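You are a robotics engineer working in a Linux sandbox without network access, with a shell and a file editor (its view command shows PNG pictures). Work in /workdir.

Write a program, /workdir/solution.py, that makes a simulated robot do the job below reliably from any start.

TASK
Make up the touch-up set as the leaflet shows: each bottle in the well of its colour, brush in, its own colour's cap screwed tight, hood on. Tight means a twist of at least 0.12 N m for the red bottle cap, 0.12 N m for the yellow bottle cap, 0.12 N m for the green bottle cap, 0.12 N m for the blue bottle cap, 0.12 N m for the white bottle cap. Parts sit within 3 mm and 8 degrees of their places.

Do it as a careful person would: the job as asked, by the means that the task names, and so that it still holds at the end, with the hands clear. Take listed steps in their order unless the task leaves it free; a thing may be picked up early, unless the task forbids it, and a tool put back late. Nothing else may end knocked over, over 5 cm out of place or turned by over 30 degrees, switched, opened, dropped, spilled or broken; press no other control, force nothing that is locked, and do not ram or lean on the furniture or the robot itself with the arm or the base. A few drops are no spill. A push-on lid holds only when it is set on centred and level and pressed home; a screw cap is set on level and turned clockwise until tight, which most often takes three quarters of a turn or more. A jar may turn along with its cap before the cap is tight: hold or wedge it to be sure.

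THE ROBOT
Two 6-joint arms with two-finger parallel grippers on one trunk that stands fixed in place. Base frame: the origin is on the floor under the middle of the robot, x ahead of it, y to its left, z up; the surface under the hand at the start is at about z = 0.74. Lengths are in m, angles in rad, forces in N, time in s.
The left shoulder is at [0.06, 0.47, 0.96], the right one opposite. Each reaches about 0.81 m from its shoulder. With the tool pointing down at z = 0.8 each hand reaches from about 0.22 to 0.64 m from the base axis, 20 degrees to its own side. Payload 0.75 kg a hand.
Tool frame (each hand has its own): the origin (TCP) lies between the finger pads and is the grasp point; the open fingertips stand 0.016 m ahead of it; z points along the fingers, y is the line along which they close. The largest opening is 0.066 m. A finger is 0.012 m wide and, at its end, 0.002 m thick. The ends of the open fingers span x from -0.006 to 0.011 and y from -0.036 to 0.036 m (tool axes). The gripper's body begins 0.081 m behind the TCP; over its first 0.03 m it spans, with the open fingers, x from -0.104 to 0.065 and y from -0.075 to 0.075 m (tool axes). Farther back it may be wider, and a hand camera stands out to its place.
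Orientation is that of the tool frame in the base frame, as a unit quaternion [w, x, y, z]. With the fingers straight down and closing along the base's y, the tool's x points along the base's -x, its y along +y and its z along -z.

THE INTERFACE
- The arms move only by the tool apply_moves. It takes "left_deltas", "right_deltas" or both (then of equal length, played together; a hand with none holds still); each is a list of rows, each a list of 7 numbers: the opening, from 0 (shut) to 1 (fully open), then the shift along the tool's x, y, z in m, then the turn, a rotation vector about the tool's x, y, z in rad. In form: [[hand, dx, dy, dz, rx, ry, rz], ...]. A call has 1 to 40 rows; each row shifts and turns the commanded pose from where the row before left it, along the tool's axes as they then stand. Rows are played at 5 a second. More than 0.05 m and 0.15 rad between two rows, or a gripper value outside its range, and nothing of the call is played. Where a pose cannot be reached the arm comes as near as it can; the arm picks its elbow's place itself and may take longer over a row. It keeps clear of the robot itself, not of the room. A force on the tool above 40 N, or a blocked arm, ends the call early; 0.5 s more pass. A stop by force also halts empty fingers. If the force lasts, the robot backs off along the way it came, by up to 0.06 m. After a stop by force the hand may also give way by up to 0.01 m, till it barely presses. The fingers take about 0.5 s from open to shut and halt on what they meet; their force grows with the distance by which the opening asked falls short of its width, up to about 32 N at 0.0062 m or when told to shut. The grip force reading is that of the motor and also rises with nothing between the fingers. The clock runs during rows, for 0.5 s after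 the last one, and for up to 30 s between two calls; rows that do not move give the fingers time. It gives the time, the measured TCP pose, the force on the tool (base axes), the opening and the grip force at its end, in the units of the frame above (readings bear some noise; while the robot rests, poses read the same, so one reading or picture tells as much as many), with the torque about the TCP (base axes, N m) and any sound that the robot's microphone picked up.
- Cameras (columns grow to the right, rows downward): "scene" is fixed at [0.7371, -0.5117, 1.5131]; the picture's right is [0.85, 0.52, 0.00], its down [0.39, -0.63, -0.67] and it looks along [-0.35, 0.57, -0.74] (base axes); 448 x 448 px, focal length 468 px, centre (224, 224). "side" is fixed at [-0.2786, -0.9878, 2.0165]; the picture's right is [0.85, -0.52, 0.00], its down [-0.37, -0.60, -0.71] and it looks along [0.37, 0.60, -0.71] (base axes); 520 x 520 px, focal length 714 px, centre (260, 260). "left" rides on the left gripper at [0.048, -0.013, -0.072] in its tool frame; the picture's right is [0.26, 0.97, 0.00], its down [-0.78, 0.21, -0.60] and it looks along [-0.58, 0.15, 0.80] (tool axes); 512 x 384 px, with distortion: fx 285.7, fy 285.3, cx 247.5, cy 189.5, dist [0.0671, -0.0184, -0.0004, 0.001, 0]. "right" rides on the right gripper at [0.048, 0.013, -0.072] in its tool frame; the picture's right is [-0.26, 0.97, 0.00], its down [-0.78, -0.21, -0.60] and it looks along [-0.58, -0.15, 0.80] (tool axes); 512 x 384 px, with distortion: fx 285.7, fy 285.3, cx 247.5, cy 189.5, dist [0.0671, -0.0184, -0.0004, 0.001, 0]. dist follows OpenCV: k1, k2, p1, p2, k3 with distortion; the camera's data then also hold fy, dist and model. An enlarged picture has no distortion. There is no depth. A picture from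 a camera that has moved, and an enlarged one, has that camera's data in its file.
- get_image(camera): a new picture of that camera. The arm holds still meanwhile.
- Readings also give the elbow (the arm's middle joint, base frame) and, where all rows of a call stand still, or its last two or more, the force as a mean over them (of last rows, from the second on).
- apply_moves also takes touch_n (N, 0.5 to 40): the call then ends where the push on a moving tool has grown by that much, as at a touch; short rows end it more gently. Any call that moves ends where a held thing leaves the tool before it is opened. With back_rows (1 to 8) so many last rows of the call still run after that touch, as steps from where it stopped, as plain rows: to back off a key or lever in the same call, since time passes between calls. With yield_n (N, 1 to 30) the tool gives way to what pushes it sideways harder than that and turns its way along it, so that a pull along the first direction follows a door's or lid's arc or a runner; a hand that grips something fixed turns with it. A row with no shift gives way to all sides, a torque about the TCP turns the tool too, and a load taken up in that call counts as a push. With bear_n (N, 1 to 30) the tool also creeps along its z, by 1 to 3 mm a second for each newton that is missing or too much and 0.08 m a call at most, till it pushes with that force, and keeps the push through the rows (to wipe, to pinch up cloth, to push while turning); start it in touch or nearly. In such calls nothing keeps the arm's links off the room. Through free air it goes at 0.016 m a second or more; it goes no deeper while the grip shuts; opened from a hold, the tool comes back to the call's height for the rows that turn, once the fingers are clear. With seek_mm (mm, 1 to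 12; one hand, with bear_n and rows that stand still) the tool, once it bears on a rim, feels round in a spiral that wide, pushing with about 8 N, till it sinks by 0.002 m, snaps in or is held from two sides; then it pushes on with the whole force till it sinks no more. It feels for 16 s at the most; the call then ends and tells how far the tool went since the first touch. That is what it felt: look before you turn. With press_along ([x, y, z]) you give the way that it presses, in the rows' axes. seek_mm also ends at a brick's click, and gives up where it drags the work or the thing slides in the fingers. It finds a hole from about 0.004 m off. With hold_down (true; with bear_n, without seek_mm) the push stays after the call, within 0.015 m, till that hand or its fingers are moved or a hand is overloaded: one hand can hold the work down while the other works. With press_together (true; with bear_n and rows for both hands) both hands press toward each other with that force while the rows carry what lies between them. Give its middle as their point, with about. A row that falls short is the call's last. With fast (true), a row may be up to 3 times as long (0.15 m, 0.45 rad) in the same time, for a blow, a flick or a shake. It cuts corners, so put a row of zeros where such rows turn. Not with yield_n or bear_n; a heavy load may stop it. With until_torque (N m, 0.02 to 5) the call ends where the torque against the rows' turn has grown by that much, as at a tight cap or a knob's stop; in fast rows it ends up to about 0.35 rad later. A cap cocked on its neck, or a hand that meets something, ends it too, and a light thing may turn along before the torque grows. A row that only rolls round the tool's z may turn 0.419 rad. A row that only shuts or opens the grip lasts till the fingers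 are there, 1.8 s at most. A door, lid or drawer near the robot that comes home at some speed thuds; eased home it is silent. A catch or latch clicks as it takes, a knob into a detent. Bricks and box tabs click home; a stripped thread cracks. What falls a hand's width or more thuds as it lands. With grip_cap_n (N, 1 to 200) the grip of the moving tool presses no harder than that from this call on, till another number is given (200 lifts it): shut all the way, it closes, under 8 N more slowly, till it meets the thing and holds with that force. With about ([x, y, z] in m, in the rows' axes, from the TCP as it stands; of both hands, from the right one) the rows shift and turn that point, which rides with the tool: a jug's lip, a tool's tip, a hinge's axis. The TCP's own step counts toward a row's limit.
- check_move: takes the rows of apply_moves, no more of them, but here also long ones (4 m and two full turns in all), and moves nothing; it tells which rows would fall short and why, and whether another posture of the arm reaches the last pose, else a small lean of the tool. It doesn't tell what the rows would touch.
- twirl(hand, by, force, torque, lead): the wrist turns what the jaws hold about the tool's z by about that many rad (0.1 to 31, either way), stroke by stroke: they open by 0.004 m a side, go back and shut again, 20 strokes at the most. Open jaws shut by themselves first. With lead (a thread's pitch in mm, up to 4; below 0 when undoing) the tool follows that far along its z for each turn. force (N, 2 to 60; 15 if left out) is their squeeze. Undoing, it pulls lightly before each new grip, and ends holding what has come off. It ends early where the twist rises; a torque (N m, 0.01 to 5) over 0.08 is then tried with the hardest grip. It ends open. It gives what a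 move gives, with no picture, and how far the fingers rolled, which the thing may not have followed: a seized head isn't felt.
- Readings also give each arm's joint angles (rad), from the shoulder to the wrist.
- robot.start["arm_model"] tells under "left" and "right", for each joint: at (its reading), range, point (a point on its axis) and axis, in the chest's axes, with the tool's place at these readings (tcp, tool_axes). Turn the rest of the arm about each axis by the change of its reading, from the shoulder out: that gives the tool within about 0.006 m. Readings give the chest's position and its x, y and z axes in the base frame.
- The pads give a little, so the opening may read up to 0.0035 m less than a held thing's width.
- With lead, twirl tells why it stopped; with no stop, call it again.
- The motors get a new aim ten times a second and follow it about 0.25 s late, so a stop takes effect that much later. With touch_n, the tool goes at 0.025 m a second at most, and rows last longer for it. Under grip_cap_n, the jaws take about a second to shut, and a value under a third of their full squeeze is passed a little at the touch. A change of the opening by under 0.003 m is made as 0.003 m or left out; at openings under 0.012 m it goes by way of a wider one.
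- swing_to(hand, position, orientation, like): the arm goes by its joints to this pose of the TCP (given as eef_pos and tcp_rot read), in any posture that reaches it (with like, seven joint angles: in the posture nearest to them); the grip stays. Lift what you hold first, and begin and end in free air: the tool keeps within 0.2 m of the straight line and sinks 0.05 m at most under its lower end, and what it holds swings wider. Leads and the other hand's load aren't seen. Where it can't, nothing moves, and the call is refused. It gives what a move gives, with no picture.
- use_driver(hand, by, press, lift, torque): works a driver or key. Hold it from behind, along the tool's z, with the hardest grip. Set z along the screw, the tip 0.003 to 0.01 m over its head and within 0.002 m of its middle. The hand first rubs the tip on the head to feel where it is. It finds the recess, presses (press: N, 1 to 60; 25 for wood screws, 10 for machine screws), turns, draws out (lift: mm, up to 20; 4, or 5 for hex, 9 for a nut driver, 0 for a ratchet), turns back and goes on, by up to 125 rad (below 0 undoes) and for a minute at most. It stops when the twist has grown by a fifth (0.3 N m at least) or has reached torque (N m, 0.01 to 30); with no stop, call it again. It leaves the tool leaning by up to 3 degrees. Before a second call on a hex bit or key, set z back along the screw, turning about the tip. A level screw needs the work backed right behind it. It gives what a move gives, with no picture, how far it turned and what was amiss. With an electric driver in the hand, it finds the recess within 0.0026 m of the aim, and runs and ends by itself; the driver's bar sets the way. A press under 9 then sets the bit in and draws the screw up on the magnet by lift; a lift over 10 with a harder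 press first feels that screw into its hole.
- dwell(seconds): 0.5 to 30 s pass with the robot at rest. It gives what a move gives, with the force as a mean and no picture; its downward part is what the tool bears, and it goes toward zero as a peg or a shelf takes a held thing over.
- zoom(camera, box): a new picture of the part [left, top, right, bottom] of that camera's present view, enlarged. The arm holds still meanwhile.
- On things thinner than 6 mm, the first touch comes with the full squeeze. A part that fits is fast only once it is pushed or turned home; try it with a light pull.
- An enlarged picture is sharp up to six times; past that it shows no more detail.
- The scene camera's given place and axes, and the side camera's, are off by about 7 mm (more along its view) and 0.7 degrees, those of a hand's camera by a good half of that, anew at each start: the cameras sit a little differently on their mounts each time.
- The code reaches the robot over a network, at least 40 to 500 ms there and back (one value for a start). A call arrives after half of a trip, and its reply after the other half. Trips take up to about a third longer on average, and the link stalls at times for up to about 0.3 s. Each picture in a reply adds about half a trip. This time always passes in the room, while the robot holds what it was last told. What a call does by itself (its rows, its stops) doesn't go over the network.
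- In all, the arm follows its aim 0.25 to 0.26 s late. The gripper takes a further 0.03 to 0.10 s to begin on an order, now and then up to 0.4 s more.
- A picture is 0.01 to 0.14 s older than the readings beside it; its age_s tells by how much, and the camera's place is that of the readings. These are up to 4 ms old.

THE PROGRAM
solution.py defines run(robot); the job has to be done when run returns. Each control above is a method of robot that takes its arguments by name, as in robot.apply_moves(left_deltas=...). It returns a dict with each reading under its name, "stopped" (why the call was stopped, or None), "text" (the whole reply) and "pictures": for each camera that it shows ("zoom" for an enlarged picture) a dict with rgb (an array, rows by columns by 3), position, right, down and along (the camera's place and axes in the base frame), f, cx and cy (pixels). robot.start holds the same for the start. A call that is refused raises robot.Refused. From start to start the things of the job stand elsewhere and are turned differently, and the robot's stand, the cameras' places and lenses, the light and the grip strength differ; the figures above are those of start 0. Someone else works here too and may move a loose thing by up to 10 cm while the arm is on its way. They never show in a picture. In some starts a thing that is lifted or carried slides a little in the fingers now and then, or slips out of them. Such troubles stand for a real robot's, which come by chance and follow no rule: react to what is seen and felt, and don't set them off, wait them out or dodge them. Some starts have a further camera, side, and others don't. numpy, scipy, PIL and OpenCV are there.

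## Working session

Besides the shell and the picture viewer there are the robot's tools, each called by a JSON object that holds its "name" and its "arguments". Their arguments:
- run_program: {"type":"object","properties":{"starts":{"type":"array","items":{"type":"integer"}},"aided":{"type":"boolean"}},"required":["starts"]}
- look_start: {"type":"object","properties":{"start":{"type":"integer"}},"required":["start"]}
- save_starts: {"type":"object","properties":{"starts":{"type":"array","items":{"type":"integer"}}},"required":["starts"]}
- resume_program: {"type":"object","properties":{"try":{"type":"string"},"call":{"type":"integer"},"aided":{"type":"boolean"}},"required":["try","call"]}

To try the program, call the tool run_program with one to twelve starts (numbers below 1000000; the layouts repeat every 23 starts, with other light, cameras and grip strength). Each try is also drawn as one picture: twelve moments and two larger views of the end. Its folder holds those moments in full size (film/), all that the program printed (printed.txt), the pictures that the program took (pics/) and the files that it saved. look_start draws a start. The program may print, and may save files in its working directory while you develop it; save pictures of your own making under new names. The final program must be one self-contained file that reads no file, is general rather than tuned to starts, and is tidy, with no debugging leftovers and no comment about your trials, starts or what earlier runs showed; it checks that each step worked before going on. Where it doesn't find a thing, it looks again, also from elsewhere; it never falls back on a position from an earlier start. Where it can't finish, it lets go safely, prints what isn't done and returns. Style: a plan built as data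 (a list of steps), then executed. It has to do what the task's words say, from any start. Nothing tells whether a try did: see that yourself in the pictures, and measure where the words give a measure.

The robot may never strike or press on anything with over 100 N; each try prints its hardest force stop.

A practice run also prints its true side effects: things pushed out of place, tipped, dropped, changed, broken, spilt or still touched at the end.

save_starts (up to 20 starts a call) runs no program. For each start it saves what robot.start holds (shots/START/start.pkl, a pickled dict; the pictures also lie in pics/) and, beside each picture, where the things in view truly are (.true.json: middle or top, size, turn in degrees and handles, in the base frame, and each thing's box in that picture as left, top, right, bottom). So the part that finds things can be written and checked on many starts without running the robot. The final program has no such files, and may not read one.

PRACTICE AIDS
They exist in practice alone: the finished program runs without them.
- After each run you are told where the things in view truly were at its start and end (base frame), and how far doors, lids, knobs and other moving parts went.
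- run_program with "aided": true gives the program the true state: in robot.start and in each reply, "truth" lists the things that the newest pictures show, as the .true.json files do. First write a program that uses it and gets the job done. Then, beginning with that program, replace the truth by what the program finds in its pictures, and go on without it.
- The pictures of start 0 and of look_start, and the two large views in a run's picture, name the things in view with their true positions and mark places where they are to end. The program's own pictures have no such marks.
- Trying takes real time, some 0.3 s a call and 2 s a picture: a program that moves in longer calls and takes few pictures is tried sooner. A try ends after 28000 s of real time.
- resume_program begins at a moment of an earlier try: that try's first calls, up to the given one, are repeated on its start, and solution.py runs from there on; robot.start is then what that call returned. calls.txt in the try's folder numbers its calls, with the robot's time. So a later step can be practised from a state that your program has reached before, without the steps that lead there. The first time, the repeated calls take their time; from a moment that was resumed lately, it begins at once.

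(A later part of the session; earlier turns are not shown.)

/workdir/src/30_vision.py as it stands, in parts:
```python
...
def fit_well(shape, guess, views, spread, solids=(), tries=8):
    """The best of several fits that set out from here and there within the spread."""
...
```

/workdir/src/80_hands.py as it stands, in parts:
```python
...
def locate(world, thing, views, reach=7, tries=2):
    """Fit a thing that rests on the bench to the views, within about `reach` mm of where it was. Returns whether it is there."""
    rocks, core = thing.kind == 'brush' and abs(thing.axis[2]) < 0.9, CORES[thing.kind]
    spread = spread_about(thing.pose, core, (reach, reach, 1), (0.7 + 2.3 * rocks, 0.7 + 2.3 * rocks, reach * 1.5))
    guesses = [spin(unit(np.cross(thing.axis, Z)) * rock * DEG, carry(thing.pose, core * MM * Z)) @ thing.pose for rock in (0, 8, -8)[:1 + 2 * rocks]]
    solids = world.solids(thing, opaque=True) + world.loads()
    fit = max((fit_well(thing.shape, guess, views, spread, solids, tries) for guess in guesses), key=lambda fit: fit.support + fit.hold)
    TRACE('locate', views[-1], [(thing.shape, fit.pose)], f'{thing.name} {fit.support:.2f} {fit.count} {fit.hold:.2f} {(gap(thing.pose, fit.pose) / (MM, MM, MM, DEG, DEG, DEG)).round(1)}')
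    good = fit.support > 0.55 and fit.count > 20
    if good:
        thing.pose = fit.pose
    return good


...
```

```bash
cd /workdir && cat src/90_job.py; cat tools/trace.py; cat tools/both.sh; cat tools/build.sh
```

```text
# ---------------------------------------------------------------- the steps of the job

SEATS = {'bottle': 10, 'brush': 23.2, 'cap': 42, 'hood': 31}        # heights of the middles over the tray's top, mm
LET_GO = {'bottle': 0, 'brush': 0.002, 'cap': 0.005, 'hood': 0}     # how far over its seat each kind is let go
MOUTHS = {'bottle': 0.0185, 'brush': 0.040, 'cap': 0.017, 'hood': 0.075}    # and the height over that at which it enters
FEELERS = np.array([(0, 0, 0), (0, 0, 0), (2, 0, 0), (-2, 0, 0), (0, 2, 0), (0, -2, 0), (3, 3, 0), (-3, -3, 0), (3, -3, 0), (-3, 3, 0)]) * MM
# The hood's way down: its height (mm), how far the low wall stands out from the tray (mm), and its tip (degrees).
HOOD_WAY = [(36, 2, 6), (25, 3.5, 11), (14, 3.5, 11), (14, -3, 11), (11, -3, 0), (-1.5, 0, 0)]
THREAD_PITCH = 2.4 * MM
PRESS = -0.5 * Z


def seat_of(world, kind, well):
    """Where a thing belongs. A bottle's label, on its -y side, faces the robot."""
    y = 0 if kind == 'hood' else (COLOURS.index(well) - 2) * WELL_PITCH
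    seat = world.tray @ frame(turn(Z * -np.pi / 2 * (kind == 'bottle')), np.array([0, y, SEATS[kind]]) * MM)
    if kind in ('brush', 'cap'):
        seat[:2, 3] = carry(world.at_well('bottle', well).pose, 0.028 * Z)[:2]
    return seat


def take_bearings(world, arm, well, end):
    """Look at the held thing and at what it goes onto. Returns the pose in which to let it go."""
    kind = arm.held.kind
    sight_load(world, arm)
    world.calibration.settle()
    world.sight_tray(world.look(arm))
    if kind in ('brush', 'cap'):
        bottle = world.at_well('bottle', well)
        locate(world, bottle, [look_at(world, arm, bottle)], 2)
    return frame(end[:3, :3], seat_of(world, kind, well)[:3, 3] + Z * LET_GO[kind])


def steer(arm, pose, **options):
    """Bring the held thing to a pose. Returns by how much it is off."""
    arm.slide(pose @ inv(arm.held.in_hand), 0.008, **options)
    miss = (arm.pose @ arm.held.in_hand)[:3, 3] - pose[:3, 3]
    TRACE('steer', None, (), f'z {(pose[2, 3] - TRAY_Z) / MM - SEATS[arm.held.kind]:.0f} miss {(miss / MM).round(1)} F {arm.force}')
    return miss


def lower(world, arm, well, end, play=0.0045):
    """Lower the held thing straight down to within `play` of its place, which is returned.
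    Where it lands on a rim, it is lifted and tried again a little to one side."""
    thing, trim = arm.held, 0 * Z
    mouth = MOUTHS[thing.kind]
    for feeler in FEELERS:
        goal = take_bearings(world, arm, well, end)
        trim -= 0.4 * (steer(arm, shift(trim + feeler + Z * (mouth + 0.005)) @ goal) + trim) * (1, 1, 0)
        for height, allowed in ((mouth - 0.008, 0.0045), (-0.0015, play)):
            short = steer(arm, shift(trim + feeler + Z * height) @ goal, force=PRESS)[2]
            if short > allowed + 0.003 * (arm.force[2] < 6):
                break
        else:
            return goal
        steer(arm, shift(trim + feeler + Z * (max(height + short, mouth) + 0.02)) @ goal)
    raise Trouble(f'the {thing.name} would not go in')


def lower_cap(world, arm, well, end):
    """Lower a cap over the brush; where it then rides on the neck's rim, circle it in. It is not lifted, as it may have caught."""
    goal, cap = lower(world, arm, well, end, 0.011), arm.held
    spiral = [shift(level(0.9 * k) * 0.004 * (1 - k / 22) - 0.001 * Z) @ goal @ inv(cap.in_hand) for k in range(23)]
    for _ in range(3):
        TRACE('cap', None, (), ((arm.pose @ cap.in_hand)[:3, 3] - goal[:3, 3]).round(4) / MM)
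        if (arm.pose @ cap.in_hand)[2, 3] > goal[2, 3] + 0.0022 and (stopped := arm.follow(arm.joints_at(spiral), force=PRESS)):
            raise Trouble(f'the {arm.side} arm stopped: {stopped}')


def lower_hood(world, arm, well, end):
    """Tip the hood, let one long wall down beside the tray, draw it against the tray, level the hood and set it down."""
    hood = arm.held

    def way(goal, side):
        seat = frame(world.tray[:3, :3], goal[:3, 3])
        return [seat @ shift(np.array([side * out, 0, height]) * MM) @ spin(Y * side * tip * DEG, np.array([side * 26, 0, -49.5]) * MM)
                @ inv(seat) @ goal for height, out, tip in HOOD_WAY]

    for feeler in FEELERS:
        goal = take_bearings(world, arm, well, end)
        steer(arm, raised(goal, 0.04))
        sight_load(world, arm)
        sides = sorted((way(shift(feeler) @ goal, side) for side in (1, -1)), key=lambda poses: posture_cost(arm, poses[2] @ inv(hood.in_hand)))
        first, second, *between, last = sides[0]
        steer(arm, first)
        trim = -0.6 * steer(arm, second)
        for pose in between:
            steer(arm, shift(trim) @ pose)
        if steer(arm, shift(trim * (1, 1, 0)) @ last, force=PRESS)[2] < 0.009:
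            return
        steer(arm, raised(goal, 0.045))
    raise Trouble('the hood would not go on')


def is_seated(world, thing, well, views):
    """Whether the views show a thing at rest in its seat, or a cap on its way there."""
    seat, bottle = seat_of(world, thing.kind, well), world.at_well('bottle', well)
    if not views or thing.kind == 'brush' and any(mouth_shows(view, bottle.pose, [], 27.8, 7.5) > 1 for view in views):
        return False
    for height in (LET_GO['cap'], 0) if thing.kind == 'cap' else (0,):
        thing.pose = raised(seat, height)
        if locate(world, thing, views, 3) and length(gap(raised(seat, height), thing.pose)[:3] * (0.6, 0.6, 1)) < 3.5 * MM:
            return True
    return False


def bring(world, thing, well, set_in=lower):
    """Fetch a thing, set it into its seat, let go and look whether it is there."""
    seat = seat_of(world, thing.kind, well)
    make_way(world, thing, seat)
    arm, end = fetch(world, thing, raised(seat, LET_GO[thing.kind]))
    world.travel(arm, raised(end, MOUTHS[thing.kind] + 0.025) @ inv(thing.in_hand))
    set_in(world, arm, well, end)
    release(world, arm)
    if not (is_seated(world, thing, well, [look_at(world, arm, thing)]) or is_seated(world, thing, well, world.close_views(end[:3, 3], 45))):
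        raise Trouble(f'the {thing.name} is not in its place')
    thing.home = well


def the(world, kind, colour):
    for thing in world.things:
        if (thing.kind, thing.colour) == (kind, colour):
            return thing
    raise Trouble(f'found no {colour} {kind}')


def seat_bottle(world, well):
    bottle = the(world, 'bottle', well)
    for _ in range(4):
        if not bottle.home or bottle.pose[0, 1] < 0.9:
            bring(world, bottle, well)
        if not bottle.oriented:
            orient(world, bottle, [])
        if bottle.pose[0, 1] > 0.9:
            return
    raise Trouble(f'the label of the {bottle.name} is not at the front')


def seat_brush(world, well):
    if not world.at_well('brush', well):
        brushes, seat = [thing for thing in world.loose() if thing.kind == 'brush'], seat_of(world, 'brush', well)
        if not brushes:
            raise Trouble('found no brush')
        bring(world, min(brushes, key=lambda brush: effort(world, brush, seat)), well)


def stroke(world, arm, cap, grips, torque=5.0):
    """Turn a cap through these grips, following its thread, till the twist has grown by `torque`; then let go.
    Returns the clockwise angle, and whether the twist ended the stroke."""
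    arm.grip(0)
    if abs(arm.width - CAP_WIDTH + 0.0015) > 0.002:
        raise Trouble(f'lost the grip on the {cap.name}')
    way = np.sign(wrap(heading(grips[0][:3, 1]) - heading(grips[1][:3, 1])))
    lead = np.array([shift(-Z * way * THREAD_PITCH * k * STROKE_STEP / (2 * np.pi)) for k in range(len(grips))])
    before = heading(arm.pose[:3, 1])
    stopped = arm.follow(arm.joints_at(lead @ cap.pose @ grips)[1:], force=PRESS, until_torque=torque)
    angle = wrap(before - heading(arm.pose[:3, 1]) - 2.5 * way) + 2.5 * way
    TRACE('stroke', None, (), f'{angle / DEG:.0f} of {(len(grips) - 1) * 7.5} {stopped and stopped[:40]} w {arm.width / MM:.1f} T {arm.torque} F {arm.force} h {(cap.at[2] - TRAY_Z) / MM - 42:.1f}')
    arm.grip(CAP_WIDTH + 2 * SPARE)
    cap.pose = raised(cap.pose, max(-THREAD_PITCH * angle / (2 * np.pi), seat_of(world, 'cap', cap.home)[2, 3] - cap.at[2]))
    return angle, stopped is not None and 'torque' in stopped


def screw_cap(world, well):
    """Set a cap on and turn it, stroke by stroke, till its twist stops the hand again and again.
    A cap that binds while it still stands high is once turned back a stroke."""
    cap = the(world, 'cap', well)
    if not cap.home:
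        bring(world, cap, well, lower_cap)
    arm, grips = plan_strokes(world, cap)
    world.use(arm)
    arm.opening = CAP_WIDTH + 2 * SPARE
    world.travel(arm, cap.pose @ grips[0] @ BACK_OFF)
    locate(world, cap, [look_at(world, arm, cap)], 3)
    TRACE('strokes', None, (), f'{arm.side} {len(grips)} tilt {np.arccos(-grips[0][2, 2]) / DEG:.0f}')
    arm.slide(cap.pose @ grips[0])
    turned, stalls, twisted, eased_off = 0.0, 0, False, False
    while turned < 9 * np.pi:
        proving = twisted
        angle, twisted = stroke(world, arm, cap, grips[:7] if proving else grips, 0.2 if proving else 0.14)
        turned, stalls = turned + max(angle, STROKE_STEP), stalls + (twisted and angle < 30 * DEG)
        reached = int(np.clip(angle / STROKE_STEP, 1, len(grips)))
        if not (twisted and angle < 30 * DEG and (proving or stalls >= 3)):
            arm.follow(arm.joints_at(cap.pose @ grips[:reached][::-1]))
        elif eased_off or cap.at[2] < seat_of(world, 'cap', well)[2, 3] + 0.003:
            arm.slide(arm.pose @ BACK_OFF)
            return
        else:
            arm.follow(arm.joints_at(cap.pose @ grips[reached - 1:]))
            stroke(world, arm, cap, grips[::-1])
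            stalls, twisted, eased_off = 0, False, True
    raise Trouble(f'the {cap.name} would not tighten')


def seat_hood(world, well):
    hood = the(world, 'hood', 'dark')
    if not hood.home:
        bring(world, hood, well, lower_hood)


def inspect(world, well):
    """Look what stands at a well, or over the tray, and put the world's list right."""
    kinds = ('hood',) if well == 'tray' else ('bottle', 'cap', 'brush')
    views = world.close_views(carry(seat_of(world, kinds[0], well), Z * 0.03), 55)
    for kind in kinds:
        if kind == 'brush' and world.at_well('cap', well):
            break
        thing = world.at_well(kind, well) or Thing(kind, {'hood': 'dark', 'brush': 'white'}.get(kind, well), np.eye(4), home=well)
        world.things = [other for other in world.things if other is not thing]
        if (kind == kinds[0] or world.at_well('bottle', well)) and is_seated(world, thing, well, views):
            world.things.append(thing)


def recover(world, well):
    """After a step has gone wrong: empty the hands and see afresh where everything is."""
    for arm in world.arms.values():
        free_hand(world, arm)
    world.things, world.unexplored = [thing for thing in world.things if thing.home], [ALL_THINGS]
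    inspect(world, well)
    survey(world)


# ---------------------------------------------------------------- the plan

@dataclass(frozen=True)
class Step:
    stage: int                  # as the leaflet orders them
    words: str
    action: object
    kind: str
    well: str


WELLS = ('green', 'blue', 'yellow', 'white', 'red')     # from the middle outward
PLAN = [*(Step(1, f'{well} bottle into its well', seat_bottle, 'bottle', well) for well in WELLS),
        *(Step(2, f'a brush into the {well} bottle', seat_brush, 'brush', well) for well in WELLS),
        *(Step(3, f'{well} cap screwed tight', screw_cap, 'cap', well) for well in WELLS),
        Step(4, 'hood on', seat_hood, 'hood', 'tray')]
TRIES = 5


def next_step(done, failures):
    """The step to take now: of the earliest stage, the one that has failed least, if all that goes under it is done."""
    ready = [step for step in PLAN if step not in done and failures[step] < TRIES
             and all(other in done for other in PLAN if other.stage < step.stage and step.well in (other.well, 'tray'))]
    return min(ready, key=lambda step: (step.stage, failures[step]), default=None)


def carry_out(world, done):
    setbacks, failures = (Trouble, world.robot.Refused), collections.Counter()
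    while step := next_step(done, failures):
        TRACE('step', None, (), step.words)
        try:
            step.action(world, step.well)
            done.add(step)
        except setbacks as setback:
            print(f'{step.words}: {setback}')
            TRACE('TROUBLE', None, (), f'{step.words}: {setback}')
            failures[step] += 1
            for _ in range(3):
                with contextlib.suppress(*setbacks):
                    recover(world, step.well)
                    break
            done -= {other for other in done if not world.at_well(other.kind, other.well)}


def run(robot):
    world, done = World(robot), set()
    try:
        set_up(world)
        survey(world)
        carry_out(world, done)
    except (Trouble, robot.Refused) as setback:
        print(f'Had to stop: {setback}')
    for arm in world.arms.values():
        with contextlib.suppress(Trouble, robot.Refused):
            free_hand(world, arm)
            world.park(arm)
    left = [step.words for step in PLAN if step not in done]
    print('Not done: ' + '; '.join(left) if left else 'All done.')
# ---- development tracing (appended to experiments only)
import os, pickle, time, sys, traceback
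np.set_printoptions(precision=4,suppress=True,linewidth=200)
os.makedirs('tr',exist_ok=True); os.makedirs('ck',exist_ok=True); _log=open('log.txt','w',buffering=1); _n=[0]; _t=[0,0]; _truth={'last':[],'fixed':[]}; import resource; _G={}
def LOG(*a): print('[%d %.0fs cpu%.0f]'%(_t[1],_t[0],time.process_time()),*a,file=_log)
def tpose(t):
    return frame(Rotation.from_euler('ZX',[t['yaw'],t['tilt']],degrees=True).as_matrix(),t['centre'])
def tkind(t):
    n=t['name']; return 'bottle' if 'touch-up bottle' in n else 'cap' if 'cap' in n else 'brush' if 'brush' in n else 'hood' if 'hood' in n else None
def told(thing,pool=None,at=None):
    at=thing.at if at is None else at
    ts=[t for t in (pool or _truth['last']) if tkind(t)==thing.kind and (thing.kind in('brush','hood') or thing.colour in t['name']) and 'centre' in t]
    if not ts: return 'untold'
    t=min(ts,key=lambda t:length(np.array(t['centre'])-at))
    return 'true-est %s yaw %.0f tilt %.0f'%(((np.array(t['centre'])-at)/MM).round(1),t['yaw'],t['tilt'])
def TRACE(tag,view=None,items=(),text=''):
    if isinstance(view,World):
        LOG(tag,'tray',(view.tray[:3,3]/MM).round(1),round(heading(view.tray[:3,0])/DEG,2),'missing',missing(view))
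        for t in view.things: LOG('   ',t.name,t.home,(t.at/MM).round(),'axis',t.axis.round(2),told(t,_truth.get('fixed')))
        return
    if tag=='step':
        f=sys._getframe(1).f_locals
        save((f['world'],f['done']),'ck/%04d'%_t[1])
    if tag in('locate','load') and items:
        th=sys._getframe(1).f_locals['thing']; text+=' | '+told(th,None,items[0][1][:3,3])
    if view is None: return LOG(tag,text)
    _n[0]+=1; im=np.clip(view.rgb,0,255).astype(np.uint8)[:,:,::-1].copy()
    for k,(shape,pose) in enumerate(items):
        P,N,L=outline(shape,pose,view,(),200)
        for u in view.project(P)[0]: cv2.circle(im,tuple((u*16).astype(int)),8,((255,0,255),(0,255,0),(0,0,255))[min(k,2)],-1,cv2.LINE_AA,4)
    t='%d %s %s'%(_n[0],tag,text); cv2.putText(im,t,(3,14),0,.45,(0,0,0),3); cv2.putText(im,t,(3,14),0,.45,(0,255,255),1)
    cv2.imwrite('tr/%04d.jpg'%_n[0],im,[1,85]); LOG('pic',t)
_tl=open('truth.pkl','wb')
class Spy:
    def __init__(s,r): s.r=r; s.start=r.start; s.Refused=r.Refused; s.see(r.start,'start',{})
    def see(s,out,name,kw):
        _t[0]=out.get('t',_t[0])
        if 'truth' in out and out.get('pictures'):
            _truth['last']=out['truth']; pickle.dump((_t[1],_t[0],out['truth']),_tl); _tl.flush()
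            if name=='start': _truth['fixed']=list(out['truth'])
            elif kw.get('camera') in('scene','side'):
                for t in out['truth']:
                    if tkind(t) in('bottle','cap','hood'): _truth['fixed']=[o for o in _truth['fixed'] if o['name']!=t['name']]
                    _truth['fixed'].append(t)
    def __getattr__(s,name):
        def f(**kw):
            try: out=getattr(s.r,name)(**kw)
            except s.Refused as e: _t[1]+=1; LOG('REFUSED',name,e); raise
            _t[1]+=1; s.see(out,name,kw)
            if out.get('stopped') and 'torque' not in out['stopped']: LOG('STOPPED',name,out['stopped'])
            if out.get('sound') or 'sound' in out.get('text','').lower(): LOG('SOUND',[l for l in out['text'].split('\n') if 'sound' in l.lower()])
            return out
        return f
def fmt(d): return np.r_[d[:3]/MM,d[3:]/DEG].round(1)
_rec=open('plays.pkl','wb'); _play=Arm.play
def play(s,aims,**o):
    a0,r0=s.aim,s.reading; out=_play(s,aims,**o)
    pickle.dump(dict(k='play',n=_t[1],t=_t[0],side=s.side,aim0=a0,r0=r0,aims=np.array(aims),r=s.reading,F=s.force,T=s.torque,o=o,w=s.width,held=s.held and s.held.kind,stop=out,habit=s.habit.copy(),fn=[sys._getframe(i).f_code.co_name for i in (1,2,3)]),_rec); _rec.flush(); return out
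Arm.play=play
def save(obj,name):
    class P(pickle.Pickler):
        def persistent_id(s,o):
            if isinstance(o,Spy): return 'ROBOT'
            if isinstance(o,Step): return 'STEP%d'%PLAN.index(o)
            if isinstance(o,type) and globals().get(o.__name__) is o and o.__module__==World.__module__: return o.__name__
    with open(name+'.pkl','wb') as f: P(f,2).dump((obj,_t[1],_G['start']))
def load(path,robot):
    robot=Spy(robot)
    class U(pickle.Unpickler):
        def persistent_load(s,i): return robot if i=='ROBOT' else PLAN[int(i[4:])] if i.startswith('STEP') else globals()[i]
    obj,_t[1],start=U(open(path,'rb')).load(); robot.start=_G['start']=start
    return obj
def guarded(f,*a):
    try: return f(*a)
    except Exception:
        LOG('CRASH',traceback.format_exc()); print('CRASH',traceback.format_exc()[-300:])
    finally: LOG('END rss',resource.getrusage(0).ru_maxrss>>10)
_run=run
def run(robot):
    _G['start']={'pictures':{k:{**p,'rgb':p['rgb'][:,:,:1]*0} for k,p in robot.start['pictures'].items()}}
    guarded(_run,Spy(robot))
#!/bin/bash
# both.sh script a b : run script on starts a..b in two processes
export OMP_NUM_THREADS=1 OPENBLAS_NUM_THREADS=1
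python3 $1 $(seq $2 2 $3) > /tmp/a.txt 2>&1 & python3 $1 $(seq $(($2+1)) 2 $3) > /tmp/b.txt 2>&1; wait; cat /tmp/a.txt /tmp/b.txt | sort -s -n -k1,1 | cut -c1-330
#!/bin/bash
# build.sh            -> solution.py = final program
# build.sh exp.py     -> solution.py = program + experiment (redefines run)
cd /workdir
python3 - "$@" <<'P'
import glob,sys
s='\n\n'.join(open(f).read().rstrip('\n')+'\n' for f in sorted(glob.glob('src/*.py')))
open('sol.py','w').write(s)
for a in sys.argv[1:]: s+='\n\n'+open(a).read()
open('solution.py','w').write(s)
P
python3 -m py_compile solution.py
```

```bash
cd /workdir && python3 - <<'P'
p='src/80_hands.py'
s=open(p).read()
old="""    fit = max((fit_well(thing.shape, guess, views, spread, solids, tries) for guess in guesses), key=lambda fit: fit.support + fit.hold)
"""
new="""    fits = [fit_well(thing.shape, guess, views, spread, solids, tries) for guess in guesses]
    fit = max(fits, key=lambda fit: fit.support + fit.hold + 0.04 * (fit is fits[0]))
"""
assert old in s
open(p,'w').write(s.replace(old,new))
P
tools/build.sh tools/trace.py; cat tools/evalfind.py; time tools/both.sh tools/evalfind.py 100 122
```

```text
import sys; sys.path.insert(0,'/workdir/tools')
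from recs import *
out=[]
sol.TRACE=lambda tag,v=None,i=(),t='': out.append(t)
def compare(w,true):
    line=[]
    for t in true:
        c=[o for o in w.things if o.kind==t.kind and o.colour==t.colour]
        o=min(c,key=lambda o:length(o.at-t.at),default=None)
        d=length(o.at-t.at)*1e3 if o else 999; a=np.arccos(np.clip(o.axis@t.axis,-1,1))/DEG if o else 0
        if t.kind in('cap','brush'): a=min(a,180-a)
        if t.kind=='bottle' and t.axis[2]<.5: a=0
        elif o and t.kind in('bottle','hood'): a=max(a,abs((heading(o.pose[:3,0])-heading(t.pose[:3,0]))/DEG%90-45)*-1+45)
        if d>3.5 or a>6: line.append(f'{t.name} d{d:.0f} a{a:.0f}')
    return line
if __name__=='__main__':
  for s in map(int,sys.argv[1:]):
    w,true,hand,fixed,zooms=setup(s); w.things=[]; out.clear(); t0=time.time()
    find_things(w,hand+fixed)
    print(s,f'{time.time()-t0:.0f}s',len(true),compare(w,true),end=''); print('  ',' | '.join(' '.join(o.split()[:3]+[f'n{len(o.split())-4}']).replace('0.','.') for o in out if len(o.split())>7 or float(o.split()[2])<.7))
100 16s 16 []   
101 20s 16 []   
102 18s 16 []   yellow cap .74 n6 | white bottle .75 n6
103 18s 16 []   
104 15s 16 []   
105 16s 16 []   
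106 17s 16 []   
107 19s 16 ['brush d1 a6']   
108 19s 16 []   
109 17s 16 ['brush d2 a11']   
110 19s 16 []   
111 15s 16 []   
112 11s 16 []   
113 16s 16 []   
114 18s 16 ['brush d5 a1']   
115 18s 16 ['white cap d5 a2']   white cap .64 n18
116 20s 16 []   
117 12s 16 []   
118 20s 16 []   green cap .88 n10
119 18s 16 []   
120 11s 16 []   
121 36s 16 ['yellow cap d2 a90']   yellow cap .61 n16 | white bottle .75 n6 | white cap .72 n6 | white brush .72 n6 | white brush .73 n6 | white brush .61 n18
122 16s 16 ['brush d1 a21', 'brush d2 a6']   
real	3m32.572s
user	6m50.280s
sys	0m3.464s
```

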